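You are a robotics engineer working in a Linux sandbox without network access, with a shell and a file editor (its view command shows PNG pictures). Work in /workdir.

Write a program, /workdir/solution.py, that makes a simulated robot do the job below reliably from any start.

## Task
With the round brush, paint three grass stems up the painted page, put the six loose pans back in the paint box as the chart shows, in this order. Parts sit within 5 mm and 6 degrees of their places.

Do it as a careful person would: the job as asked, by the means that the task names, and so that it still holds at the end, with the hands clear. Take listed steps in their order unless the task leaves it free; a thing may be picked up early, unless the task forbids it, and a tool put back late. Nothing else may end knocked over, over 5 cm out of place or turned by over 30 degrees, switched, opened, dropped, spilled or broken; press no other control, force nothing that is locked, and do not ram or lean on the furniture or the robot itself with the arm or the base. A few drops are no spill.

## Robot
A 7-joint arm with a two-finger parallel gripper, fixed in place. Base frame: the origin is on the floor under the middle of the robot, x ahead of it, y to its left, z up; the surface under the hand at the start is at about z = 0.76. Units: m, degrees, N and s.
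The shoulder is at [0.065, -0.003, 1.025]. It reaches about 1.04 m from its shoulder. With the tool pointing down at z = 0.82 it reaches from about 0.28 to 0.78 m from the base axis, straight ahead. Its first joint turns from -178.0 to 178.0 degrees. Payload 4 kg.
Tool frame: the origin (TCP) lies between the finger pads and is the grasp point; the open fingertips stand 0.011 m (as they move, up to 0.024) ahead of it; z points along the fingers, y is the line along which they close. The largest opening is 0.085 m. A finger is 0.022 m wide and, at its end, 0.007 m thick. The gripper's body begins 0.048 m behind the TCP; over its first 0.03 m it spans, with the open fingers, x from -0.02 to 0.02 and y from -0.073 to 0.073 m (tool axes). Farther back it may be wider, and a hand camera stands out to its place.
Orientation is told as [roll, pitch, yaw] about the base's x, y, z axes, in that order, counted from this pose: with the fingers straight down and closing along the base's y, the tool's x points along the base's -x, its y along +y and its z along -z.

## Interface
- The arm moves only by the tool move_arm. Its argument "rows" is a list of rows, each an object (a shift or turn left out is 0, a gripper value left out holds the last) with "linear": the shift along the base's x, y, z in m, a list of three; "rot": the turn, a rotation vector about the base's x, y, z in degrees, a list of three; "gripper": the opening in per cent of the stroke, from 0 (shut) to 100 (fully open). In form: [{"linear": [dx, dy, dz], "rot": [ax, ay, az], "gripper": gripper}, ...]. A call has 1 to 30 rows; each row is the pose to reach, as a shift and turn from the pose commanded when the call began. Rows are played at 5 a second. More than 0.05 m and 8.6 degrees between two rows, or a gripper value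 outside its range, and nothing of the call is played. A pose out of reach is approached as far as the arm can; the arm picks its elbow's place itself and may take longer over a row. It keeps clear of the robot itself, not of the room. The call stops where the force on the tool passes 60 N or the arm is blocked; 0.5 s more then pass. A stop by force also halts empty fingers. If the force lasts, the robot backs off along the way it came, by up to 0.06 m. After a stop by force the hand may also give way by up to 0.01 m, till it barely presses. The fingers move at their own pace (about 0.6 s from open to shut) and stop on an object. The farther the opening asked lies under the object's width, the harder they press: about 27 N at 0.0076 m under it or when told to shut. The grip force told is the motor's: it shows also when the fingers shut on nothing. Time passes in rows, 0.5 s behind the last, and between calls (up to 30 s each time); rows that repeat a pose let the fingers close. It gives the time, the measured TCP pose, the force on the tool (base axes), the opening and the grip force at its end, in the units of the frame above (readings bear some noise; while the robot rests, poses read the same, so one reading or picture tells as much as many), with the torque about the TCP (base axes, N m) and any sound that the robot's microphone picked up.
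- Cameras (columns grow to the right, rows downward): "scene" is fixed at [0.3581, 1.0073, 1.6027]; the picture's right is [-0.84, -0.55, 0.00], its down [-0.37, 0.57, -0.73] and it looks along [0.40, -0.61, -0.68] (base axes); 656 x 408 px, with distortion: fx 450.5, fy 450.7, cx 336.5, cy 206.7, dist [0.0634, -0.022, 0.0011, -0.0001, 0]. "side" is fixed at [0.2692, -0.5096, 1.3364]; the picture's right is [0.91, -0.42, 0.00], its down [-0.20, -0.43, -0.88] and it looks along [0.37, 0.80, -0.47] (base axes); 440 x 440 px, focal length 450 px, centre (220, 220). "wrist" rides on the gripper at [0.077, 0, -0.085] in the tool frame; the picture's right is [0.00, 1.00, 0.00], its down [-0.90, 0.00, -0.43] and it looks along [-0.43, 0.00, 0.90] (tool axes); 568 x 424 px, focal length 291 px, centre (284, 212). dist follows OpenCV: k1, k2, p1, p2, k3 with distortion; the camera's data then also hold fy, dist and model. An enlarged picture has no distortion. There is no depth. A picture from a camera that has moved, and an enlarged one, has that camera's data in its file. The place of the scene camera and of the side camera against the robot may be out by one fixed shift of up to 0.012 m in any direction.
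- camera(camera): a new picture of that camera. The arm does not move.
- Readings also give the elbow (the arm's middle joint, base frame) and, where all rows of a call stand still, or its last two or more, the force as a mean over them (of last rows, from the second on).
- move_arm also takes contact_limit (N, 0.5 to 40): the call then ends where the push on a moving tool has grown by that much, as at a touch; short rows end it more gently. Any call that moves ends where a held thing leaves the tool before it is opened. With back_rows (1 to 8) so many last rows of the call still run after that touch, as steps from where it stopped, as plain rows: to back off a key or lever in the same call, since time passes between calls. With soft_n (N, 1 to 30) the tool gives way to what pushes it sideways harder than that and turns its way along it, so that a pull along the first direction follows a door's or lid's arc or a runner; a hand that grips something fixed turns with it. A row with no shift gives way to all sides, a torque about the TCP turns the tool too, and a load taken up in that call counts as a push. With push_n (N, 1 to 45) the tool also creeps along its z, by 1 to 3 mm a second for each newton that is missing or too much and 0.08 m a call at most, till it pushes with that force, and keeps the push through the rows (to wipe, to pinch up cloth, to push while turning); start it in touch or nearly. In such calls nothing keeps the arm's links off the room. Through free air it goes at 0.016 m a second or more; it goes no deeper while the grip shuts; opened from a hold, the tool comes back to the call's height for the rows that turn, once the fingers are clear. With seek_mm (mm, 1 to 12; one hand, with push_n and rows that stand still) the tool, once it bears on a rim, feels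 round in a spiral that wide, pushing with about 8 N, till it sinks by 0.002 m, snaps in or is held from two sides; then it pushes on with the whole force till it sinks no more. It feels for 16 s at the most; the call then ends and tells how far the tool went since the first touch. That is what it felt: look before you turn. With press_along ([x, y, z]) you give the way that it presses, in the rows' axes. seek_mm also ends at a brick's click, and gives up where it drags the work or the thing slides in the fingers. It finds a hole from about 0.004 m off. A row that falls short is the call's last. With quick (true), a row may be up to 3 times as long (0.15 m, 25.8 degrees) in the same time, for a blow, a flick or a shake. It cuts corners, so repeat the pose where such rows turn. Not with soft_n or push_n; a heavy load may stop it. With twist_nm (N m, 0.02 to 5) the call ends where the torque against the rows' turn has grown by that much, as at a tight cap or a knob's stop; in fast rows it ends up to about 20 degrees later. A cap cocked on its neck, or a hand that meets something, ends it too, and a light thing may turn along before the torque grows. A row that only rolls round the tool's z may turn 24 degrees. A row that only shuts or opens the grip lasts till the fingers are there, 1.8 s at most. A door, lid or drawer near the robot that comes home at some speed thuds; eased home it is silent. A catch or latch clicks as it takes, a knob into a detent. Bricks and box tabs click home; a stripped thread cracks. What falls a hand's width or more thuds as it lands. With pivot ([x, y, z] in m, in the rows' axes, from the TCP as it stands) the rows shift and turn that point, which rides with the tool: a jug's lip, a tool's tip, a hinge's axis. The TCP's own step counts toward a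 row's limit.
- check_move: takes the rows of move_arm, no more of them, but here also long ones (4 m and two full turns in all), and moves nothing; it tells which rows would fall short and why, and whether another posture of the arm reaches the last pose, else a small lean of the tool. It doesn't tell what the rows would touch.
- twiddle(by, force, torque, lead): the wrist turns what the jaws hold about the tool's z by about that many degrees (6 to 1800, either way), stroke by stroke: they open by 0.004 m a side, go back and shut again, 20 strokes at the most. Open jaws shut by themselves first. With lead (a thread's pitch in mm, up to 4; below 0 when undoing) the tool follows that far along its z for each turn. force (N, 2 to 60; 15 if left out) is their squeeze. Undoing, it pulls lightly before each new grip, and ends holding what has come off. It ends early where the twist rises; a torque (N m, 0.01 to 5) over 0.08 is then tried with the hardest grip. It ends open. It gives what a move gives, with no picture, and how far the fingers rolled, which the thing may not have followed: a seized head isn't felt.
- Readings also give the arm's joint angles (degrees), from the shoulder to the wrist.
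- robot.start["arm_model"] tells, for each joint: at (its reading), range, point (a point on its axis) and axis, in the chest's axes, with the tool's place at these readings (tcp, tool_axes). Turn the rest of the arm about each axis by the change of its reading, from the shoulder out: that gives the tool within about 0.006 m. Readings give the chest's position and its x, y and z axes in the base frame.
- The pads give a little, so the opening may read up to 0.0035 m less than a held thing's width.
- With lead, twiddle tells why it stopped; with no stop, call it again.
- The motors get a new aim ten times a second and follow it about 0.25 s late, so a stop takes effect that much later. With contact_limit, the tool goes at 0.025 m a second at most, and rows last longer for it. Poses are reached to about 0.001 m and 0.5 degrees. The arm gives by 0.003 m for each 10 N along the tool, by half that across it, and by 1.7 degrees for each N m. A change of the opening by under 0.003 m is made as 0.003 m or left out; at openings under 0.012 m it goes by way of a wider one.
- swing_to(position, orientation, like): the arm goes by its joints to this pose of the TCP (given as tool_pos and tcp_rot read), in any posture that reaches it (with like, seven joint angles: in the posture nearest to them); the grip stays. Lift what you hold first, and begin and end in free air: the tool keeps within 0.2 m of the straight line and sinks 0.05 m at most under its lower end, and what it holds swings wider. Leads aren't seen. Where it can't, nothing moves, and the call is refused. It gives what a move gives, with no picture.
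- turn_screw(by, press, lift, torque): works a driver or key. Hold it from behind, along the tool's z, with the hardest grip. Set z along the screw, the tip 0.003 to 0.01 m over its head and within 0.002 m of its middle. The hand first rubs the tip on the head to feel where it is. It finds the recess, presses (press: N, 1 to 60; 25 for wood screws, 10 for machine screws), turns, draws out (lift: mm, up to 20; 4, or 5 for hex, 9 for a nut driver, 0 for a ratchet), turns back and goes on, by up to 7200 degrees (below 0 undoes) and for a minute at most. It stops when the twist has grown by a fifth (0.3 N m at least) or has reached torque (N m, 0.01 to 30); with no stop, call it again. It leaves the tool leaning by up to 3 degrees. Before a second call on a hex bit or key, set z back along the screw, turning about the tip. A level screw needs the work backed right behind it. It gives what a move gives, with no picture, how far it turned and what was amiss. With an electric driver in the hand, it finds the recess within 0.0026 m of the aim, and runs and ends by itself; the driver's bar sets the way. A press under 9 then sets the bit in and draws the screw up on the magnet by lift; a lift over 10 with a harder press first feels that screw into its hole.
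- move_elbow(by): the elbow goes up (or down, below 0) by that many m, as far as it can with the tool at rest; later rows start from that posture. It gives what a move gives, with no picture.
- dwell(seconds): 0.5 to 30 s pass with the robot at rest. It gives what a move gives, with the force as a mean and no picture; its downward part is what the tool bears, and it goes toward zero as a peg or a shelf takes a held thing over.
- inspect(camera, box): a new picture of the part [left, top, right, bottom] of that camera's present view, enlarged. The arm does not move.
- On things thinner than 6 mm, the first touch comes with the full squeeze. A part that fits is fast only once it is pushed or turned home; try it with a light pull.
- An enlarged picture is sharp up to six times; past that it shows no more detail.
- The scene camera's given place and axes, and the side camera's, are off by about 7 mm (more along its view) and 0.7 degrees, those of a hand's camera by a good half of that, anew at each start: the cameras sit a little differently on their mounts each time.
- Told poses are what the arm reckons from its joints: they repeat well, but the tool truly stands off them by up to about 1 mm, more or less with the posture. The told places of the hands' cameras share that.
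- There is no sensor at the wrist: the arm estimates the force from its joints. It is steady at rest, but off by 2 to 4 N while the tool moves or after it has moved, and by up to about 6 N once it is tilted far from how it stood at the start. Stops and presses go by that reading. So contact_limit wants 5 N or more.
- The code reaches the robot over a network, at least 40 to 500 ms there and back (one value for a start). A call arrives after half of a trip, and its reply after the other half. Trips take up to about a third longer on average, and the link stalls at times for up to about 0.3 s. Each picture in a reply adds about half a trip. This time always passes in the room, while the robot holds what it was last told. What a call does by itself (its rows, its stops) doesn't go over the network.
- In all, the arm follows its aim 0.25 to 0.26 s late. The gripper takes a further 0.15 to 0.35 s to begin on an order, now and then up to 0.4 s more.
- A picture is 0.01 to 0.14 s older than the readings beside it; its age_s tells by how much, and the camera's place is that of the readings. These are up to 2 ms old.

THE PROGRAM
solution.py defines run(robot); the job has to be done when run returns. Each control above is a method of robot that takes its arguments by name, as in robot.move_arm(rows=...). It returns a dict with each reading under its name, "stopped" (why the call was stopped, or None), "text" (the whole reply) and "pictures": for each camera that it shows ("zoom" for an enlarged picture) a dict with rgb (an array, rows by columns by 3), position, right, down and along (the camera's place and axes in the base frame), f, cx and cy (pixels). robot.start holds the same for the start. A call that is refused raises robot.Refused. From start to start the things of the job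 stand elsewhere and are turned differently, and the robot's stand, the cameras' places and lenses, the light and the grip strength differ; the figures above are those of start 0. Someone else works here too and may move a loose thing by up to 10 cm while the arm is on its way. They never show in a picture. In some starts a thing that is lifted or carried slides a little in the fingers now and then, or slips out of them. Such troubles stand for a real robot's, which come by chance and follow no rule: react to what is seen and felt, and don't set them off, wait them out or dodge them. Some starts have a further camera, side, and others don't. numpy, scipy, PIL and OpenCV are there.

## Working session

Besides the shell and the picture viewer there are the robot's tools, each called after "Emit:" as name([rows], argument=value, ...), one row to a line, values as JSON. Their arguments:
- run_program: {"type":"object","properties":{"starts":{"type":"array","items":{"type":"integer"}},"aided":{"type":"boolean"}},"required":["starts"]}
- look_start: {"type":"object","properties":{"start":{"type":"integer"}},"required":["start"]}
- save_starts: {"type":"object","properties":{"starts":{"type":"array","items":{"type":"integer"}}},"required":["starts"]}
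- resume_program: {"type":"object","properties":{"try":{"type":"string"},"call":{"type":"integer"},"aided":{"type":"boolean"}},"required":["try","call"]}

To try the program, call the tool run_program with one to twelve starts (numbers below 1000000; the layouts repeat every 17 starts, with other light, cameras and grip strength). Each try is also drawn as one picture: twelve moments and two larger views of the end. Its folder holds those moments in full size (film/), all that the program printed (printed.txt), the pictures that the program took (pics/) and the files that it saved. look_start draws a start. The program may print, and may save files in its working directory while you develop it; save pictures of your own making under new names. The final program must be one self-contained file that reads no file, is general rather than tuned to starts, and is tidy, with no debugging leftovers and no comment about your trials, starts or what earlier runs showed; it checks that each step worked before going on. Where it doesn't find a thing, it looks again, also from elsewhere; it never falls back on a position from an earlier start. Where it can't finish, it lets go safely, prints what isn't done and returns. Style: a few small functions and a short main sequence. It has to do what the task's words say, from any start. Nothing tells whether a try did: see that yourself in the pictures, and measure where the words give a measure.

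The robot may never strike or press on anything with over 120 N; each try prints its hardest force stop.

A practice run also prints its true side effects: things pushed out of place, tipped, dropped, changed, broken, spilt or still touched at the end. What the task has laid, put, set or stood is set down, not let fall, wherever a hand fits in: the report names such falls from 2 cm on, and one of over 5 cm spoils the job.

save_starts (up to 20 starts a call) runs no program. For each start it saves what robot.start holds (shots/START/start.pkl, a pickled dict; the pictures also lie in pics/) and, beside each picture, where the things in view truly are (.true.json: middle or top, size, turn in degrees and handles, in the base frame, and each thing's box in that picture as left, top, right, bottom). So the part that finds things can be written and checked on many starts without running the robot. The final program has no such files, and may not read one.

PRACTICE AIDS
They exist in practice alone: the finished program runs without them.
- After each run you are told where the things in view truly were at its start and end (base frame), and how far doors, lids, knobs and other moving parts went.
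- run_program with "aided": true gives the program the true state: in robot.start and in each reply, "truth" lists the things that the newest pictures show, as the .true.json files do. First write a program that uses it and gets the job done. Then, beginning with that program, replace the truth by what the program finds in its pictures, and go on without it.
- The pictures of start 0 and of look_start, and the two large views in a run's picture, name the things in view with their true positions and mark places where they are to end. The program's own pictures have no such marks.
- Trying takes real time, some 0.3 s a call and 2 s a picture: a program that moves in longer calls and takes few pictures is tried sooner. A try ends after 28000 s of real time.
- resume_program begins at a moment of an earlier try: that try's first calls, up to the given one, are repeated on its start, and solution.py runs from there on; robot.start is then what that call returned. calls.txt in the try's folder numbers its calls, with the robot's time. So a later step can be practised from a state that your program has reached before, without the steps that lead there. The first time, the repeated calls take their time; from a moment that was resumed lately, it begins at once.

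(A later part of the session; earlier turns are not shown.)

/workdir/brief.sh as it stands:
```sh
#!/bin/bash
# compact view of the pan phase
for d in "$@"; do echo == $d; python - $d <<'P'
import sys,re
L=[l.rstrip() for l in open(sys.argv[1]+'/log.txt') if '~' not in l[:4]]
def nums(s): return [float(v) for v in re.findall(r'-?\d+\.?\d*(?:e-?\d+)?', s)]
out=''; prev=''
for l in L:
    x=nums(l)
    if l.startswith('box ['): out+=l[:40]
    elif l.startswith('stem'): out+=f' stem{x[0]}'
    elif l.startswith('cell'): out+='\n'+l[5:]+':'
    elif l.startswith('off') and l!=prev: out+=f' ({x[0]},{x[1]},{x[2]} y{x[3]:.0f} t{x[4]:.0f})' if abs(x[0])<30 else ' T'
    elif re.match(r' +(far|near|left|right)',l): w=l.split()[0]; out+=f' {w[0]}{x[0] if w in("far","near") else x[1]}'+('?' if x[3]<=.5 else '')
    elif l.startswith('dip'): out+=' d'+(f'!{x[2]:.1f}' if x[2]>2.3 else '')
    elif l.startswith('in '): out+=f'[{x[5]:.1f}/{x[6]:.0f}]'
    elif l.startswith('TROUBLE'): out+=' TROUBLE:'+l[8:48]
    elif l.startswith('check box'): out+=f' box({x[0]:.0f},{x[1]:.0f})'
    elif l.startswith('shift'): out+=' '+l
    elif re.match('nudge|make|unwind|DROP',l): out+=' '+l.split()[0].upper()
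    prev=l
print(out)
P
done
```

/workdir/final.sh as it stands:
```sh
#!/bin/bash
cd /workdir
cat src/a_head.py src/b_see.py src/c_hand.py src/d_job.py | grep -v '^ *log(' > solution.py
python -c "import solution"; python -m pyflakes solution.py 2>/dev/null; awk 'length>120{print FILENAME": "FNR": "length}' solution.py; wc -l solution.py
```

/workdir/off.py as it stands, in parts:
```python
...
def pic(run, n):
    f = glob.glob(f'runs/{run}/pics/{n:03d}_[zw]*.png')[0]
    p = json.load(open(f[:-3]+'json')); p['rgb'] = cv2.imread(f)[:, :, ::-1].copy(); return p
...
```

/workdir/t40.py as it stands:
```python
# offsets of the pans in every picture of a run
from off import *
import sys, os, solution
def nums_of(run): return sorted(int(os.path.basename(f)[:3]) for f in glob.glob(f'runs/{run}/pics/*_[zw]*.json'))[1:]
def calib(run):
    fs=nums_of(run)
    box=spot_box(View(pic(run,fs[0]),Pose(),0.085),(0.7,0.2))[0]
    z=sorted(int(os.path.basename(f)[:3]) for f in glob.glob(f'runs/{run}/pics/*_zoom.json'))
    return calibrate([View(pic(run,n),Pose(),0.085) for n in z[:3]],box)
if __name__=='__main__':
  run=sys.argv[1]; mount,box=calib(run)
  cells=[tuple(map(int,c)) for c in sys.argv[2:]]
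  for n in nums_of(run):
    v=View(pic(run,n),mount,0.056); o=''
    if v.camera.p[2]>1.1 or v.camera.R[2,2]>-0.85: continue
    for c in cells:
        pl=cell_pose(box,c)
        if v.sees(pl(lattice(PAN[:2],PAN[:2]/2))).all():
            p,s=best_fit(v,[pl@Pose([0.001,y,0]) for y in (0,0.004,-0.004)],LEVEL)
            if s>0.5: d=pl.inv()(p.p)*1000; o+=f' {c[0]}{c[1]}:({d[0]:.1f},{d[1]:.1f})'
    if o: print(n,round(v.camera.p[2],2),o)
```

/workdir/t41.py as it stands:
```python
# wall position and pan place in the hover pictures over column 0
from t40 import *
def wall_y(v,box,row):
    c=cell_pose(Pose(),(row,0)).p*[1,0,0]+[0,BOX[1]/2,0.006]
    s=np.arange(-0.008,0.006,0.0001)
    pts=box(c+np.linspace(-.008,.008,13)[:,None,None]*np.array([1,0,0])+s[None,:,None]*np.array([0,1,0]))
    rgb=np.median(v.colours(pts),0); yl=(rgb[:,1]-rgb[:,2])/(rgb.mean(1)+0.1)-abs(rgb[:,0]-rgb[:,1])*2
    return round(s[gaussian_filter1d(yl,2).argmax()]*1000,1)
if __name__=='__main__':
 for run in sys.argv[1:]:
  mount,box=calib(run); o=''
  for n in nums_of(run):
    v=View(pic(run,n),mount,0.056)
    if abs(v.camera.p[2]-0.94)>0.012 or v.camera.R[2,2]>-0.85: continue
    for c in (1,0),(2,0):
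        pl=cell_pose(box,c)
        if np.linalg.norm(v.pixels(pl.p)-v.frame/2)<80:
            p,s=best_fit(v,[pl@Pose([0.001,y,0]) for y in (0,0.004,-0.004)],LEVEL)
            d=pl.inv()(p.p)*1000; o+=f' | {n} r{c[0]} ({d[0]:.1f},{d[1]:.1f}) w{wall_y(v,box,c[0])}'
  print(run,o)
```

Emit:
run_program(starts=[104,109,100], aided=true)

```text
start 104: the program ran to its end; ended at 390 s after 227 calls; force stops 0; side effects: none; picture: runs/035_start104/film.png
truly, at the start (base frame, m): round brush middle [0.521, 0.507, 0.775], turned 85.0 degrees; painted page middle [0.659, 0.5, 0.769], turned to -0.0 degrees (shut 0.0, open 180.0); orange paint pan middle [0.481, 0.132, 0.765], turned 3.0 degrees; scarlet paint pan middle [0.46, 0.327, 0.765], turned 22.0 degrees; olive green paint pan middle [0.459, 0.258, 0.765], turned 15.0 degrees; lemon yellow paint pan middle [0.474, 0.053, 0.765], turned -2.0 degrees; sky blue paint pan middle [0.457, 0.414, 0.765], turned -23.0 degrees; mint green paint pan middle [0.452, 0.193, 0.765], turned -18.0 degrees; forest green paint pan middle [0.544, 0.216, 0.768], turned -95.0 degrees; white paint pan middle [0.54, 0.172, 0.768], turned -95.0 degrees; ochre yellow paint pan middle [0.548, 0.261, 0.768], turned -95.0 degrees; pine green paint pan middle [0.571, 0.212, 0.768], turned -95.0 degrees; blue grey paint pan middle [0.567, 0.167, 0.768], turned -95.0 degrees; crimson paint pan middle [0.552, 0.305, 0.768], turned -95.0 degrees; black paint pan middle [0.598, 0.209, 0.768], turned -95.0 degrees; raw umber paint pan middle [0.594, 0.165, 0.768], turned -95.0 degrees
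truly, at the end (base frame, m): round brush middle [0.521, 0.507, 0.775], turned 85.0 degrees; painted page middle [0.659, 0.5, 0.769], turned to -0.0 degrees (shut 0.0, open 180.0); orange paint pan middle [0.717, 0.29, 0.768], turned -96.0 degrees; scarlet paint pan middle [0.688, 0.293, 0.768], turned -96.0 degrees; olive green paint pan middle [0.602, 0.256, 0.768], turned -96.0 degrees; lemon yellow paint pan middle [0.575, 0.259, 0.768], turned -96.0 degrees; sky blue paint pan middle [0.679, 0.204, 0.768], turned -96.0 degrees; mint green paint pan middle [0.652, 0.207, 0.768], turned -95.0 degrees; red paint pan middle [0.661, 0.296, 0.768], turned -95.0 degrees; grass green paint pan middle [0.685, 0.248, 0.768], turned -96.0 degrees; lime green paint pan middle [0.659, 0.251, 0.768], turned -96.0 degrees; vermilion paint pan middle [0.634, 0.299, 0.768], turned -95.0 degrees; sap green paint pan middle [0.712, 0.244, 0.768], turned -96.0 degrees; gamboge yellow paint pan middle [0.743, 0.286, 0.768], turned -96.0 degrees; moss green paint pan middle [0.631, 0.253, 0.768], turned -95.0 degrees; deep green paint pan middle [0.739, 0.242, 0.768], turned -96.0 degrees
truly, parts that move: painted page turns from 0 (shut) to 180 (open) degrees: -0 at the start, -0 to -0 on the way, -0 at the end
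Done.

start 109: the program ran to its end; ended at 475 s after 305 calls; force stops 0; side effects: none; picture: runs/035_start109/film.png
truly, at the start (base frame, m): round brush middle [0.635, 0.457, 0.775], turned 88.0 degrees; painted page middle [0.773, 0.458, 0.769], turned to -0.0 degrees (shut 0.0, open 180.0); orange paint pan middle [0.563, 0.054, 0.765], turned -8.0 degrees; scarlet paint pan middle [0.558, 0.315, 0.765], turned 4.0 degrees; olive green paint pan middle [0.56, 0.211, 0.765], turned -20.0 degrees; lemon yellow paint pan middle [0.583, -0.005, 0.765], turned 9.0 degrees; sky blue paint pan middle [0.579, 0.377, 0.765], turned -1.0 degrees; mint green paint pan middle [0.575, 0.143, 0.765], turned 9.0 degrees; postcard block middle [0.665, -0.095, 0.764], turned -94.0 degrees; paint rag middle [0.67, -0.315, 0.761], its own corners [[0.566, -0.225, 0.761], [0.581, -0.419, 0.761], [0.776, -0.407, 0.762], [0.761, -0.209, 0.761]], 100% lying open
truly, at the end (base frame, m): round brush middle [0.635, 0.457, 0.775], turned 88.0 degrees; painted page middle [0.773, 0.458, 0.769], turned to -0.0 degrees (shut 0.0, open 180.0); orange paint pan middle [0.813, 0.243, 0.768], turned -96.0 degrees; scarlet paint pan middle [0.786, 0.245, 0.768], turned -96.0 degrees; olive green paint pan middle [0.7, 0.209, 0.768], turned -96.0 degrees; lemon yellow paint pan middle [0.673, 0.208, 0.768], turned -96.0 degrees; sky blue paint pan middle [0.778, 0.156, 0.768], turned -96.0 degrees; mint green paint pan middle [0.751, 0.159, 0.768], turned -95.0 degrees; red paint pan middle [0.759, 0.249, 0.768], turned -96.0 degrees; grass green paint pan middle [0.786, 0.2, 0.768], turned -96.0 degrees; lime green paint pan middle [0.758, 0.203, 0.768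], turned -95.0 degrees; vermilion paint pan middle [0.732, 0.251, 0.768], turned -96.0 degrees; sap green paint pan middle [0.813, 0.195, 0.768], turned -95.0 degrees; gamboge yellow paint pan middle [0.845, 0.237, 0.768], turned -96.0 degrees; moss green paint pan middle [0.732, 0.205, 0.768], turned -95.0 degrees; deep green paint pan middle [0.84, 0.193, 0.768], turned -95.0 degrees
truly, parts that move: painted page turns from 0 (shut) to 180 (open) degrees: -0 at the start, -0 to -0 on the way, -0 at the end
Done.

start 100: the program ran to its end; ended at 312 s after 207 calls; force stops 0; side effects: none; picture: runs/035_start100/film.png
truly, at the start (base frame, m): round brush middle [0.532, 0.516, 0.775], turned 88.0 degrees; painted page middle [0.671, 0.516, 0.769], turned to -0.0 degrees (shut 0.0, open 180.0); orange paint pan middle [0.447, 0.14, 0.765], turned -4.0 degrees; scarlet paint pan middle [0.444, 0.323, 0.765], turned -11.0 degrees; olive green paint pan middle [0.47, 0.26, 0.765], turned 23.0 degrees; lemon yellow paint pan middle [0.454, 0.057, 0.765], turned 13.0 degrees; sky blue paint pan middle [0.481, 0.399, 0.765], turned 30.0 degrees; mint green paint pan middle [0.474, 0.205, 0.765], turned 17.0 degrees; white paint pan middle [0.54, 0.172, 0.768], turned -95.0 degrees; forest green paint pan middle [0.544, 0.216, 0.768], turned -95.0 degrees; blue grey paint pan middle [0.567, 0.167, 0.768], turned -95.0 degrees; pine green paint pan middle [0.571, 0.212, 0.768], turned -95.0 degrees; raw umber paint pan middle [0.594, 0.165, 0.768], turned -95.0 degrees; ochre yellow paint pan middle [0.548, 0.261, 0.768], turned -95.0 degrees; black paint pan middle [0.598, 0.209, 0.768], turned -95.0 degrees; burnt sienna paint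 pan middle [0.621, 0.162, 0.768], turned -95.0 degrees
truly, at the end (base frame, m): round brush middle [0.532, 0.516, 0.775], turned 88.0 degrees; painted page middle [0.671, 0.516, 0.769], turned to -0.0 degrees (shut 0.0, open 180.0); orange paint pan middle [0.716, 0.291, 0.768], turned -95.0 degrees; scarlet paint pan middle [0.689, 0.292, 0.768], turned -95.0 degrees; olive green paint pan middle [0.604, 0.255, 0.768], turned -96.0 degrees; lemon yellow paint pan middle [0.576, 0.259, 0.768], turned -96.0 degrees; sky blue paint pan middle [0.679, 0.202, 0.768], turned -95.0 degrees; mint green paint pan middle [0.652, 0.207, 0.768], turned -95.0 degrees; red paint pan middle [0.662, 0.297, 0.768], turned -94.0 degrees; grass green paint pan middle [0.686, 0.246, 0.768], turned -94.0 degrees; lime green paint pan middle [0.658, 0.251, 0.768], turned -96.0 degrees; sap green paint pan middle [0.713, 0.244, 0.768], turned -94.0 degrees; gamboge yellow paint pan middle [0.744, 0.286, 0.768], turned -96.0 degrees; vermilion paint pan middle [0.635, 0.299, 0.768], turned -94.0 degrees; deep green paint pan middle [0.74, 0.242, 0.768], turned -94.0 degrees; moss green paint pan middle [0.631, 0.253, 0.768], turned -96.0 degrees
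truly, parts that move: painted page turns from 0 (shut) to 180 (open) degrees: -0 at the start, -0 to -0 on the way, -0 at the end
Done.
```

```bash
cd /workdir; ./brief.sh runs/035_*; python t41.py 035_start104 035_start109 035_start100
```

```text
== runs/035_start100
box [0.6423 0.2276 0.773 ] -5.267 green 
5 1: T f-0.5 l-0.8 r0.1 d[0.0/0] (-0.3,0.3,0.1 y-0 t2)
6 1: T f-0.9 n-0.3 l0.8 r0.0 d[0.8/0] (1.2,1.4,-0.1 y-1 t1)
2 2: T f0.0 l-1.9 r-1.3 d[0.6/0] (0.5,-1.6,0.4 y-0 t1)
3 2: T f-0.1 n0.0 l0.8 r-0.2 d[-0.3/0] (1.8,0.3,-0.1 y-0 t1)
1 0: T f0.0 r-0.8 d[-0.9/0] (-0.4,1.2,-0.1 y-0 t1)
2 0: T f-1.2 n0.9 r-1.1 d[-0.2/0] (1.8,0.1,-0.5 y-1 t1) box(1,1) shift 18 [0.1908 0.3096 0.    ]
5 1: (2.0,-0.2,0.1 y-1 t2)
6 1: (1.0,1.5,0.1 y-1 t1)
2 2: (3.0,-1.9,0.3 y-0 t1) NUDGE (-0.1,-1.0,0.4 y1 t1)
3 2: (-0.4,0.9,-0.3 y-0 t0)
1 0: (3.0,1.4,0.2 y0 t1) NUDGE (0.8,0.5,-0.1 y1 t1)
2 0: (1.1,-0.3,-0.3 y0 t0)
== runs/035_start104
box [0.6412 0.2289 0.773 ] -5.462 green 
5 1: T f-0.2 l-0.7 r0.1 d[-0.6/0] (0.4,0.1,0.1 y-0 t2)
6 1: T f-0.3 n-0.1 l1.4 r0.4 d[0.9/0] (1.7,1.3,0.2 y-0 t1)
2 2: T f0.1 l-1.3 r-0.8 d[-0.3/1] (-0.1,-1.3,0.6 y-0 t1)
3 2: T f-0.9 n0.4 l1.2 r0.1 d[0.7/1] (2.6,0.3,0.1 y-0 t0)
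1 0: T T f-0.1 r-0.8 d[0.7/0] (-1.0,0.6,0.0 y0 t1)
2 0: T f-1.6 n0.1 r-0.4 d[-0.2/0] (0.0,1.5,-0.2 y-0 t0) box(1,-0) shift 17 [ 0.0843 -0.1167  0.    ]
5 1: (3.0,0.2,0.0 y-0 t3) NUDGE (-0.5,1.3,0.1 y-1 t2)
6 1: (-0.2,1.8,0.1 y-0 t1)
2 2: (3.8,-1.0,0.6 y0 t1) NUDGE (0.0,2.2,0.4 y-1 t1)
3 2: (-0.2,2.1,0.2 y-0 t0)
1 0: (1.7,0.9,0.0 y0 t1)
2 0: (0.0,1.6,-0.2 y-0 t0)
== runs/035_start109
box [0.7411 0.1796 0.773 ] -5.085 green 
5 1: T f-0.5 l-0.8 r0.1 d[0.2/0] (-0.8,0.2,0.0 y-0 t3)
6 1: T f-1.3 n-0.0 l1.6 r0.6 d[0.3/0] (1.6,3.7,0.2 y-0 t2) NUDGE (-0.3,0.6,0.2 y-0 t2)
2 2: T TROUBLE:stopped in row 12: the held thing left t box(-1,2) shift 16 [-0.8238  2.6572  0.    ] T T f-0.1 l-2.2 r-1.9 d[-1.5/1] (0.1,-1.2,0.4 y-1 t1)
3 2: T f-0.6 n0.3 l0.5 r-0.8 d[3.3/0] d[0.6/0] (2.2,0.1,-0.3 y1 t1)
1 0: T f1.4 r-2.3 d[2.3/0] d[0.8/0] (3.0,-0.6,-0.2 y-0 t0) NUDGE (-1.5,-0.2,0.0 y1 t1)
2 0: T f-2.0 n1.6 r-2.1 d[2.5/0] d[0.9/0] (3.8,-0.1,-0.5 y-1 t1) NUDGE (-0.8,-0.3,-0.4 y-0 t1) box(2,-0) shift 18 [0.1322 0.1383 0.    ]
5 1: (3.3,0.1,0.1 y-0 t4) NUDGE (-0.9,0.9,0.2 y-1 t2)
6 1: (-0.7,-2.2,-0.1 y-1 t1)
2 2: (3.6,-1.4,0.3 y0 t1) NUDGE (-0.2,0.3,0.5 y-1 t1)
3 2: (-0.4,0.8,0.2 y0 t0)
1 0: (5.0,0.9,0.1 y0 t1) NUDGE (-1.0,0.0,0.2 y-0 t1)
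2 0: (-1.2,-0.2,-0.4 y-0 t1)
035_start104  | 189 r1 (-1.1,0.6) w-3.3 | 216 r2 (0.1,1.5) w-3.3 | 257 r1 (1.7,0.8) w-3.2 | 261 r2 (0.2,1.5) w-3.3
035_start109  | 230 r1 (1.9,-1.5) w-2.7 | 241 r1 (-2.5,2.3) w-2.8 | 274 r2 (2.9,2.5) w-2.4 | 285 r2 (-1.8,2.3) w-2.6 | 325 r1 (4.1,3.4) w-2.8 | 330 r1 (4.0,3.6) w-2.6 | 341 r1 (-1.9,2.7) w-2.4 | 344 r2 (-2.0,2.5) w-2.3
035_start100  | 167 r1 (-0.4,1.2) w-4.0 | 195 r2 (2.0,0.1) w-4.1 | 225 r1 (3.1,1.7) w-4.0 | 236 r1 (1.0,0.8) w-4.1 | 239 r2 (1.4,0.0) w-4.1
```

```bash
cd /workdir; python - <<'E'
from t40 import *
run='034_start112'
ims=[]
for n in [80, 91, 113, 124, 144, 154, 175, 185]:
    im=cv2.resize(pic(run,n)['rgb'][:,:,::-1],(480,358)); cv2.putText(im,str(n),(5,25),0,0.8,(255,0,0),2); ims.append(im)
cv2.imwrite('m.png',np.vstack([np.hstack(ims[k:k+4]) for k in range(0,len(ims),4)]))
print(nums_of(run)[:30])
E
sed -n 20,75p runs/034_start112/calls.txt | cut -c1-140 | awk '{printf "%s | ", $0}'
```

```text
[5, 7, 10, 12, 15, 17, 20, 22, 23, 28, 41, 42, 47, 60, 68, 80, 91, 94, 102, 113, 124, 127, 134, 144, 154, 157, 164, 175, 185, 188]
20 49.5 s swing_to | 21 50.5 s move_arm | 22 51.9 s move_arm | 23 52.1 s camera | 24 54.4 s move_arm | 25 55.6 s move_arm | 26 57.2 s move_arm | 27 59.2 s move_arm | 28 60.3 s move_arm | 29 61.8 s move_arm | 30 65.5 s move_arm | 31 67.7 s move_arm | 32 70.0 s move_arm | 33 70.3 s camera | 34 71.5 s inspect | 35 76.6 s swing_to | 36 77.6 s move_arm | 37 79.0 s move_arm | 38 79.2 s camera | 39 81.6 s move_arm | 40 82.7 s move_arm | 41 85.0 s move_arm | 42 87.0 s move_arm | 43 89.1 s move_arm | 44 92.8 s move_arm | 45 95.3 s move_arm | 46 96.6 s move_arm | 47 98.2 s move_arm | 48 98.5 s inspect | 49 100.2 s move_arm | 50 102.3 s move_arm | 51 106.2 s move_arm | 52 108.1 s move_arm | 53 109.9 s move_arm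 | 54 110.2 s inspect | 55 111.9 s move_arm | 56 113.3 s move_arm | 57 114.6 s move_arm | 58 121.5 s move_arm | 59 124.6 s move_arm | 60 137.3 s dwell | 61 138.6 s move_arm | 62 140.9 s move_arm | 63 141.1 s inspect | 64 142.8 s move_arm | 65 144.1 s move_arm | 66 150.8 s move_arm | 67 153.3 s move_arm | 68 154.2 s move_arm | 69 159.8 s move_arm | 70 161.2 s move_arm | 71 163.5 s move_arm | 72 163.8 s inspect | 73 166.1 s move_arm | 74 167.7 s move_arm | 75 168.0 s inspect | 
```

View /workdir/m.png

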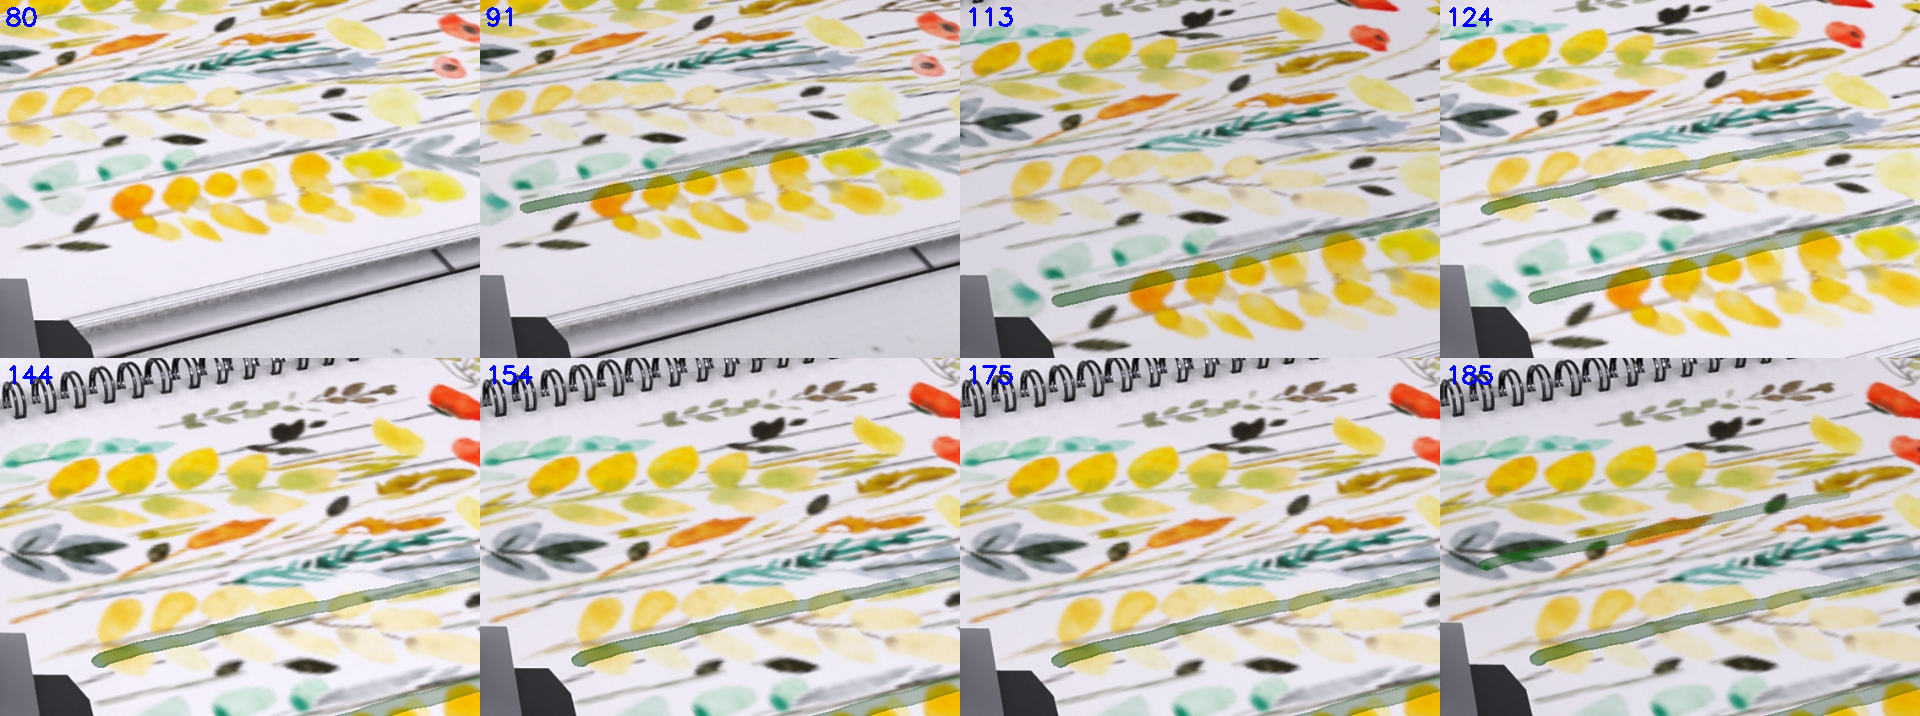

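```bash
cd /workdir; ./final.sh; cp solution.py cand_036.py; md5sum solution.py; diff cand_034.py solution.py
```

```text
1031 solution.py
b7f3a4afa97520e39a62329231d9d9e9  solution.py
79c79
< NARROW_CORNER = np.array([-0.011, 0, 0.0232])  # with the fingers inside its hollow
---
> NARROW, NARROW_CORNER = 0.018, np.array([-0.011, 0, 0.0232])  # with the fingers inside its hollow
545a546
>         self.untouched = np.logical_and.accumulate(self.filled[::-1])[::-1]
550c551
<         """Look at the box anew, in case it has been pushed."""
---
>         """Look at the box anew, in case it has been pushed; the pans that no other is pushed against show it best."""
556a558,561
>         pans = pans_in(hand.look(self.box, BOX), self.box)
>         shifts = [pan.p - cell_pose(self.box, cell).p for cell, pan in pans.items() if self.untouched[cell]]
>         if len(shifts) > 7:
>             self.box.p += np.median(shifts, axis=0)
812c817
<     hand.grip(0.018)
---
>     hand.grip(NARROW)
820c825
<     hand.grip(0.018)
---
>     hand.grip(NARROW)
878c883
<         """Shift the pan to the middle of its cell."""
---
>         """Shift the pan to the middle of its cell. By the box's wall, narrow fingers pull it by its near rim."""
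880,881c885,890
<         grip = reach_into(self.hand, level(self.pose.p, self.pose.yaw, PAN_TOPS))
<         self.pose = cell_pose(self.desk.box, self.cell)
---
>         hollow, self.pose = level(self.pose.p, self.pose.yaw, PAN_TOPS), cell_pose(self.desk.box, self.cell)
>         if self.wall and self.pose.inv()(hollow.p)[0] > 0.001:
>             grip = Pose([-0.002, -0.0015 * self.wall, 0]) @ reach_into(
>                 self.hand, hollow @ Pose([0, -0.0015 * self.wall, 0]), NARROW)
>         else:
>             grip = reach_into(self.hand, hollow)
968c977
<             hand.grip(0.018)
---
>             hand.grip(NARROW)
1003c1012,1017
<     for pan in 2 * [Pan(hand, desk, cell, loose) for cell in cells]:
---
>     pans = [Pan(hand, desk, cell, loose) for cell in cells]
>     for pan in pans:
>         pan.put_back()
>     with suppress(Trouble):
>         desk.check_box(hand)
>     for pan in pans:
```

Emit:
run_program(starts=[113,114,115,116,117,118])

```text
start 113: the program ran to its end; ended at 3308 s after 1815 calls; force stops 0; side effects: none; picture: runs/036_start113/film.png
truly, at the start (base frame, m): round brush middle [0.615, 0.497, 0.775], turned 92.0 degrees; painted page middle [0.753, 0.507, 0.769], turned to -0.0 degrees (shut 0.0, open 180.0); orange paint pan middle [0.565, 0.136, 0.765], turned 10.0 degrees; scarlet paint pan middle [0.558, 0.336, 0.765], turned 6.0 degrees; olive green paint pan middle [0.559, 0.259, 0.765], turned 18.0 degrees; lemon yellow paint pan middle [0.551, 0.056, 0.765], turned 15.0 degrees; sky blue paint pan middle [0.552, 0.419, 0.765], turned 4.0 degrees; mint green paint pan middle [0.568, 0.195, 0.765], turned 0.0 degrees; paint rag middle [0.67, -0.265, 0.761], its own corners [[0.566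, -0.175, 0.761], [0.581, -0.369, 0.761], [0.776, -0.357, 0.762], [0.761, -0.159, 0.761]], 100% lying open; postcard block middle [0.665, -0.045, 0.764], turned -94.0 degrees; mop brush middle [0.738, 0.048, 0.765], turned 1.0 degrees; flat wash brush middle [0.73, 0.075, 0.766], turned -2.0 degrees; sponge middle [0.865, -0.16, 0.776]; white paint pan middle [0.64, 0.172, 0.768], turned -95.0 degrees; blue grey paint pan middle [0.667, 0.167, 0.768], turned -95.0 degrees; used paper towel middle [0.864, -0.036, 0.762], its own corners [[0.806, 0.008, 0.761], [0.811, -0.092, 0.76], [0.921, -0.088, 0.76], [0.916, 0.021, 0.761]], 100% lying open
truly, at the end (base frame, m): round brush middle [0.616, 0.504, 0.775], turned 92.0 degrees; painted page middle [0.753, 0.507, 0.769], turned to -0.0 degrees (shut 0.0, open 180.0); orange paint pan middle [0.853, 0.286, 0.768], turned -99.0 degrees; scarlet paint pan middle [0.823, 0.294, 0.776], turned -99.0 degrees; olive green paint pan middle [0.736, 0.259, 0.768], turned -99.0 degrees; lemon yellow paint pan middle [0.706, 0.264, 0.768], turned -99.0 degrees; sky blue paint pan middle [0.81, 0.203, 0.768], turned -99.0 degrees; mint green paint pan middle [0.781, 0.206, 0.768], turned -99.0 degrees; grass green paint pan middle [0.822, 0.262, 0.768], turned -99.0 degrees; red paint pan middle [0.795, 0.298, 0.768], turned -98.0 degrees; lime green paint pan middle [0.789, 0.252, 0.768], turned -99.0 degrees; sap green paint pan middle [0.846, 0.238, 0.768], turned -99.0 degrees; vermilion paint pan middle [0.768, 0.301, 0.768], turned -98.0 degrees; gamboge yellow paint pan middle [0.88, 0.282, 0.768], turned -99.0 degrees; moss green paint pan middle [0.762, 0.256, 0.768], turned -99.0 degrees; deep green paint pan middle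 [0.873, 0.239, 0.768], turned -99.0 degrees
truly, parts that move: painted page turns from 0 (shut) to 180 (open) degrees: -0 at the start, -0 to -0 on the way, -0 at the end; sketchbook cover turns from 0 (shut) to 180 (open) degrees: 180 at the start, 180 to 180 on the way, 180 at the end; water mister trigger turns from 0 (shut) to 20 (open) degrees: -0 at the start, -0 to -0 on the way, -0 at the end
Not done: the pan of row 2, column 1 is not in; the pan of row 3, column 1 is not in

start 114: the program ran to its end; ended at 613 s after 338 calls; force stops 0; side effects: none; picture: runs/036_start114/film.png
truly, at the start (base frame, m): round brush middle [0.514, 0.425, 0.775], turned 90.0 degrees; painted page middle [0.652, 0.431, 0.769], turned to -0.0 degrees (shut 0.0, open 180.0); orange paint pan middle [0.461, 0.074, 0.765], turned 25.0 degrees; scarlet paint pan middle [0.452, 0.301, 0.765], turned -9.0 degrees; olive green paint pan middle [0.475, 0.224, 0.765], turned 1.0 degrees; lemon yellow paint pan middle [0.442, 0.012, 0.765], turned -11.0 degrees; sky blue paint pan middle [0.445, 0.366, 0.765], turned 10.0 degrees; mint green paint pan middle [0.447, 0.152, 0.765], turned 11.0 degrees
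truly, at the end (base frame, m): round brush middle [0.513, 0.433, 0.775], turned 90.0 degrees; painted page middle [0.652, 0.431, 0.769], turned to -0.0 degrees (shut 0.0, open 180.0); orange paint pan middle [0.718, 0.24, 0.768], turned -96.0 degrees; scarlet paint pan middle [0.69, 0.243, 0.768], turned -97.0 degrees; olive green paint pan middle [0.606, 0.205, 0.768], turned -95.0 degrees; lemon yellow paint pan middle [0.577, 0.209, 0.768], turned -95.0 degrees; sky blue paint pan middle [0.68, 0.153, 0.768], turned -94.0 degrees; mint green paint pan middle [0.653, 0.156, 0.768], turned -95.0 degrees; red paint pan middle [0.662, 0.247, 0.768], turned -95.0 degrees; grass green paint pan middle [0.686, 0.198, 0.768], turned -95.0 degrees; lime green paint pan middle [0.659, 0.202, 0.768], turned -95.0 degrees; vermilion paint pan middle [0.635, 0.25, 0.768], turned -95.0 degrees; sap green paint pan middle [0.713, 0.195, 0.768], turned -95.0 degrees; gamboge yellow paint pan middle [0.745, 0.237, 0.768], turned -96.0 degrees; moss green paint pan middle [0.633, 0.204, 0.768], turned -95.0 degrees; deep green paint pan middle [0.74, 0.193, 0.768], turned -95.0 degrees
truly, parts that move: painted page turns from 0 (shut) to 180 (open) degrees: -0 at the start, -0 to -0 on the way, -0 at the end; sketchbook cover turns from 0 (shut) to 180 (open) degrees: 180 at the start, 180 to 180 on the way, 180 at the end
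Done.

start 115: the program ran to its end; ended at 634 s after 352 calls; force stops 0; side effects: none; picture: runs/036_start115/film.png
truly, at the start (base frame, m): round brush middle [0.51, 0.371, 0.775], turned 90.0 degrees; painted page middle [0.648, 0.377, 0.769], turned to -0.0 degrees (shut 0.0, open 180.0); orange paint pan middle [0.476, 0.004, 0.765], turned -10.0 degrees; scarlet paint pan middle [0.465, 0.223, 0.765], turned -10.0 degrees; olive green paint pan middle [0.471, 0.165, 0.765], turned -2.0 degrees; lemon yellow paint pan middle [0.482, -0.046, 0.765], turned 4.0 degrees; sky blue paint pan middle [0.449, 0.301, 0.765], turned 28.0 degrees; mint green paint pan middle [0.475, 0.111, 0.765], turned -4.0 degrees; ochre yellow paint pan middle [0.548, 0.161, 0.768], turned -95.0 degrees; crimson paint pan middle [0.552, 0.205, 0.768], turned -95.0 degrees; forest green paint pan middle [0.544, 0.116, 0.768], turned -95.0 degrees; white paint pan middle [0.54, 0.072, 0.768], turned -95.0 degrees; rose madder paint pan middle [0.579, 0.204, 0.768], turned -95.0 degrees; pine green paint pan middle [0.571, 0.112, 0.768], turned -95.0 degrees; blue grey paint pan middle [0.567, 0.067, 0.768], turned -95.0 degrees; carmine paint pan middle [0.606, 0.199, 0.768], turned -95.0 degrees
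truly, at the end (base frame, m): round brush middle [0.512, 0.373, 0.775], turned 91.0 degrees; painted page middle [0.649, 0.377, 0.769], turned to -0.0 degrees (shut 0.0, open 180.0); orange paint pan middle [0.716, 0.19, 0.768], turned -96.0 degrees; scarlet paint pan middle [0.689, 0.192, 0.768], turned -96.0 degrees; olive green paint pan middle [0.602, 0.156, 0.768], turned -95.0 degrees; lemon yellow paint pan middle [0.576, 0.159, 0.768], turned -95.0 degrees; sky blue paint pan middle [0.68, 0.102, 0.768], turned -95.0 degrees; mint green paint pan middle [0.653, 0.107, 0.768], turned -95.0 degrees; red paint pan middle [0.661, 0.197, 0.768], turned -95.0 degrees; grass green paint pan middle [0.686, 0.147, 0.768], turned -95.0 degrees; lime green paint pan middle [0.659, 0.151, 0.768], turned -95.0 degrees; sap green paint pan middle [0.713, 0.143, 0.768], turned -95.0 degrees; gamboge yellow paint pan middle [0.745, 0.186, 0.768], turned -95.0 degrees; vermilion paint pan middle [0.634, 0.199, 0.768], turned -95.0 degrees; moss green paint pan middle [0.632, 0.154, 0.768], turned -95.0 degrees; deep green paint pan middle [0.74, 0.142, 0.768], turned -95.0 degrees
truly, parts that move: painted page turns from 0 (shut) to 180 (open) degrees: -0 at the start, -0 to -0 on the way, -0 at the end; water mister trigger turns from 0 (shut) to 20 (open) degrees: -0 at the start, -0 to -0 on the way, -0 at the end
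Done.

start 116: the program ran to its end; ended at 626 s after 387 calls; force stops 0; side effects: none; picture: runs/036_start116/film.png
truly, at the start (base frame, m): round brush middle [0.566, 0.549, 0.775], turned 88.0 degrees; painted page middle [0.705, 0.549, 0.769], turned to -0.0 degrees (shut 0.0, open 180.0); orange paint pan middle [0.526, 0.171, 0.765], turned 13.0 degrees; scarlet paint pan middle [0.495, 0.41, 0.765], turned 13.0 degrees; olive green paint pan middle [0.514, 0.302, 0.765], turned -2.0 degrees; lemon yellow paint pan middle [0.509, 0.101, 0.765], turned -20.0 degrees; sky blue paint pan middle [0.519, 0.46, 0.765], turned -6.0 degrees; mint green paint pan middle [0.523, 0.247, 0.765], turned -11.0 degrees; forest green paint pan middle [0.594, 0.266, 0.768], turned -95.0 degrees; ochre yellow paint pan middle [0.598, 0.311, 0.768], turned -95.0 degrees; white paint pan middle [0.59, 0.222, 0.768], turned -95.0 degrees; crimson paint pan middle [0.602, 0.355, 0.768], turned -95.0 degrees; pine green paint pan middle [0.621, 0.262, 0.768], turned -95.0 degrees; blue grey paint pan middle [0.617, 0.217, 0.768], turned -95.0 degrees; rose madder paint pan middle [0.629, 0.354, 0.768], turned -95.0 degrees; black paint pan middle [0.648, 0.259, 0.768], turned -95.0 degrees
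truly, at the end (base frame, m): round brush middle [0.566, 0.549, 0.775], turned 88.0 degrees; painted page middle [0.705, 0.549, 0.769], turned to -0.0 degrees (shut 0.0, open 180.0); orange paint pan middle [0.764, 0.343, 0.768], turned -95.0 degrees; scarlet paint pan middle [0.737, 0.343, 0.768], turned -95.0 degrees; olive green paint pan middle [0.652, 0.306, 0.768], turned -95.0 degrees; lemon yellow paint pan middle [0.625, 0.308, 0.768], turned -95.0 degrees; sky blue paint pan middle [0.73, 0.254, 0.768], turned -94.0 degrees; mint green paint pan middle [0.703, 0.257, 0.768], turned -94.0 degrees; red paint pan middle [0.711, 0.348, 0.768], turned -95.0 degrees; grass green paint pan middle [0.737, 0.299, 0.768], turned -94.0 degrees; lime green paint pan middle [0.709, 0.302, 0.768], turned -95.0 degrees; sap green paint pan middle [0.764, 0.296, 0.768], turned -94.0 degrees; vermilion paint pan middle [0.684, 0.351, 0.768], turned -95.0 degrees; gamboge yellow paint pan middle [0.795, 0.339, 0.768], turned -95.0 degrees; moss green paint pan middle [0.683, 0.305, 0.768], turned -95.0 degrees; deep green paint pan middle [0.791, 0.294, 0.768], turned -94.0 degrees
truly, parts that move: painted page turns from 0 (shut) to 180 (open) degrees: -0 at the start, -0 to -0 on the way, -0 at the end; sketchbook cover turns from 0 (shut) to 180 (open) degrees: 180 at the start, 180 to 180 on the way, 180 at the end; water mister trigger turns from 0 (shut) to 20 (open) degrees: -0 at the start, -0 to -0 on the way, -0 at the end
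Done.

start 117: the program ran to its end; ended at 583 s after 320 calls; force stops 0; side effects: none; picture: runs/036_start117/film.png
truly, at the start (base frame, m): round brush middle [0.532, 0.516, 0.775], turned 88.0 degrees; painted page middle [0.67, 0.516, 0.769], turned to -0.0 degrees (shut 0.0, open 180.0); orange paint pan middle [0.447, 0.14, 0.765], turned -4.0 degrees; scarlet paint pan middle [0.444, 0.323, 0.765], turned -11.0 degrees; olive green paint pan middle [0.47, 0.26, 0.765], turned 23.0 degrees; lemon yellow paint pan middle [0.454, 0.057, 0.765], turned 13.0 degrees; sky blue paint pan middle [0.481, 0.399, 0.765], turned 30.0 degrees; mint green paint pan middle [0.474, 0.205, 0.765], turned 17.0 degrees
truly, at the end (base frame, m): round brush middle [0.533, 0.515, 0.775], turned 88.0 degrees; painted page middle [0.671, 0.516, 0.769], turned to -0.0 degrees (shut 0.0, open 180.0); orange paint pan middle [0.717, 0.29, 0.768], turned -95.0 degrees; scarlet paint pan middle [0.69, 0.293, 0.768], turned -96.0 degrees; olive green paint pan middle [0.603, 0.257, 0.768], turned -97.0 degrees; lemon yellow paint pan middle [0.575, 0.258, 0.768], turned -96.0 degrees; sky blue paint pan middle [0.68, 0.203, 0.768], turned -96.0 degrees; mint green paint pan middle [0.653, 0.206, 0.768], turned -96.0 degrees; red paint pan middle [0.661, 0.296, 0.768], turned -95.0 degrees; grass green paint pan middle [0.686, 0.248, 0.768], turned -96.0 degrees; lime green paint pan middle [0.659, 0.251, 0.768], turned -95.0 degrees; gamboge yellow paint pan middle [0.744, 0.286, 0.768], turned -95.0 degrees; sap green paint pan middle [0.713, 0.244, 0.768], turned -96.0 degrees; vermilion paint pan middle [0.634, 0.299, 0.768], turned -95.0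 degrees; moss green paint pan middle [0.63, 0.255, 0.768], turned -96.0 degrees; deep green paint pan middle [0.74, 0.242, 0.768], turned -95.0 degrees
truly, parts that move: painted page turns from 0 (shut) to 180 (open) degrees: -0 at the start, -0 to -0 on the way, -0 at the end; sketchbook cover turns from 0 (shut) to 180 (open) degrees: 180 at the start, 180 to 180 on the way, 180 at the end; water mister trigger turns from 0 (shut) to 20 (open) degrees: -0 at the start, -0 to -0 on the way, -0 at the end
Done.

start 118: the program ran to its end; ended at 607 s after 343 calls; force stops 0; side effects: none; picture: runs/036_start118/film.png
truly, at the start (base frame, m): round brush middle [0.633, 0.436, 0.775], turned 89.0 degrees; painted page middle [0.771, 0.438, 0.769], turned to -0.0 degrees (shut 0.0, open 180.0); orange paint pan middle [0.557, 0.05, 0.765], turned 15.0 degrees; scarlet paint pan middle [0.558, 0.293, 0.765], turned 3.0 degrees; olive green paint pan middle [0.575, 0.239, 0.765], turned -1.0 degrees; lemon yellow paint pan middle [0.543, -0.009, 0.765], turned 0.0 degrees; sky blue paint pan middle [0.581, 0.371, 0.765], turned 8.0 degrees; mint green paint pan middle [0.579, 0.155, 0.765], turned -8.0 degrees; ochre yellow paint pan middle [0.648, 0.211, 0.768], turned -95.0 degrees; crimson paint pan middle [0.652, 0.255, 0.768], turned -95.0 degrees; forest green paint pan middle [0.644, 0.166, 0.768], turned -95.0 degrees; rose madder paint pan middle [0.679, 0.254, 0.768], turned -95.0 degrees; white paint pan middle [0.64, 0.122, 0.768], turned -95.0 degrees; pine green paint pan middle [0.671, 0.162, 0.768], turned -95.0 degrees; carmine paint pan middle [0.706, 0.249, 0.768], turned -95.0 degrees; blue grey paint pan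 middle [0.667, 0.117, 0.768], turned -95.0 degrees
truly, at the end (base frame, m): round brush middle [0.634, 0.434, 0.775], turned 89.0 degrees; painted page middle [0.771, 0.438, 0.769], turned to -0.0 degrees (shut 0.0, open 180.0); orange paint pan middle [0.815, 0.24, 0.768], turned -95.0 degrees; scarlet paint pan middle [0.788, 0.243, 0.768], turned -95.0 degrees; olive green paint pan middle [0.705, 0.204, 0.768], turned -95.0 degrees; lemon yellow paint pan middle [0.677, 0.209, 0.768], turned -95.0 degrees; sky blue paint pan middle [0.781, 0.154, 0.768], turned -94.0 degrees; mint green paint pan middle [0.753, 0.153, 0.768], turned -95.0 degrees; red paint pan middle [0.761, 0.247, 0.768], turned -95.0 degrees; grass green paint pan middle [0.787, 0.197, 0.768], turned -94.0 degrees; lime green paint pan middle [0.759, 0.201, 0.768], turned -95.0 degrees; sap green paint pan middle [0.814, 0.194, 0.768], turned -94.0 degrees; vermilion paint pan middle [0.735, 0.249, 0.768], turned -95.0 degrees; gamboge yellow paint pan middle [0.845, 0.236, 0.768], turned -96.0 degrees; moss green paint pan middle [0.732, 0.203, 0.768], turned -95.0 degrees; deep green paint pan middle [0.841, 0.192, 0.768], turned -94.0 degrees
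truly, parts that move: painted page turns from 0 (shut) to 180 (open) degrees: -0 at the start, -0 to -0 on the way, -0 at the end; water mister trigger turns from 0 (shut) to 20 (open) degrees: -0 at the start, -0 to -0 on the way, -0 at the end
Done.
```

```bash
cd /workdir; md5sum solution.py; grep -n -v -E '(move_arm|inspect|camera|dwell|swing_to)$' runs/036_start113/calls.txt | head -20; python t40.py 036_start113 00 10 20 30 01 11 21 31 22 32 51 61 2>&1 | head -70
```

```text
b7f3a4afa97520e39a62329231d9d9e9  solution.py
7 1.06  00:(-0.0,-1.2) 30:(0.0,1.3) 01:(0.0,-0.7) 11:(0.1,-1.6) 21:(0.1,-1.2) 31:(0.2,1.2)
10 1.05  00:(-0.4,-1.0) 30:(-0.4,1.5) 01:(-0.3,-0.4) 11:(-0.3,-1.5) 21:(-0.3,-1.0) 31:(-0.2,1.4)
13 1.06  30:(-0.2,1.4) 01:(-0.1,-0.6) 11:(-0.1,-1.5) 21:(-0.1,-1.1) 31:(-0.0,1.3)
Traceback (most recent call last):
  File "/workdir/t40.py", line 14, in <module>
    v=View(pic(run,n),mount,0.056); o=''
           ~~~^^^^^^^
  File "/workdir/off.py", line 8, in pic
    f = glob.glob(f'runs/{run}/pics/{n:03d}_[zw]*.png')[0]
        ~~~~~~~~~~~~~~~~~~~~~~~~~~~~~~~~~~~~~~~~~~~~~~~^^^
IndexError: list index out of range
```

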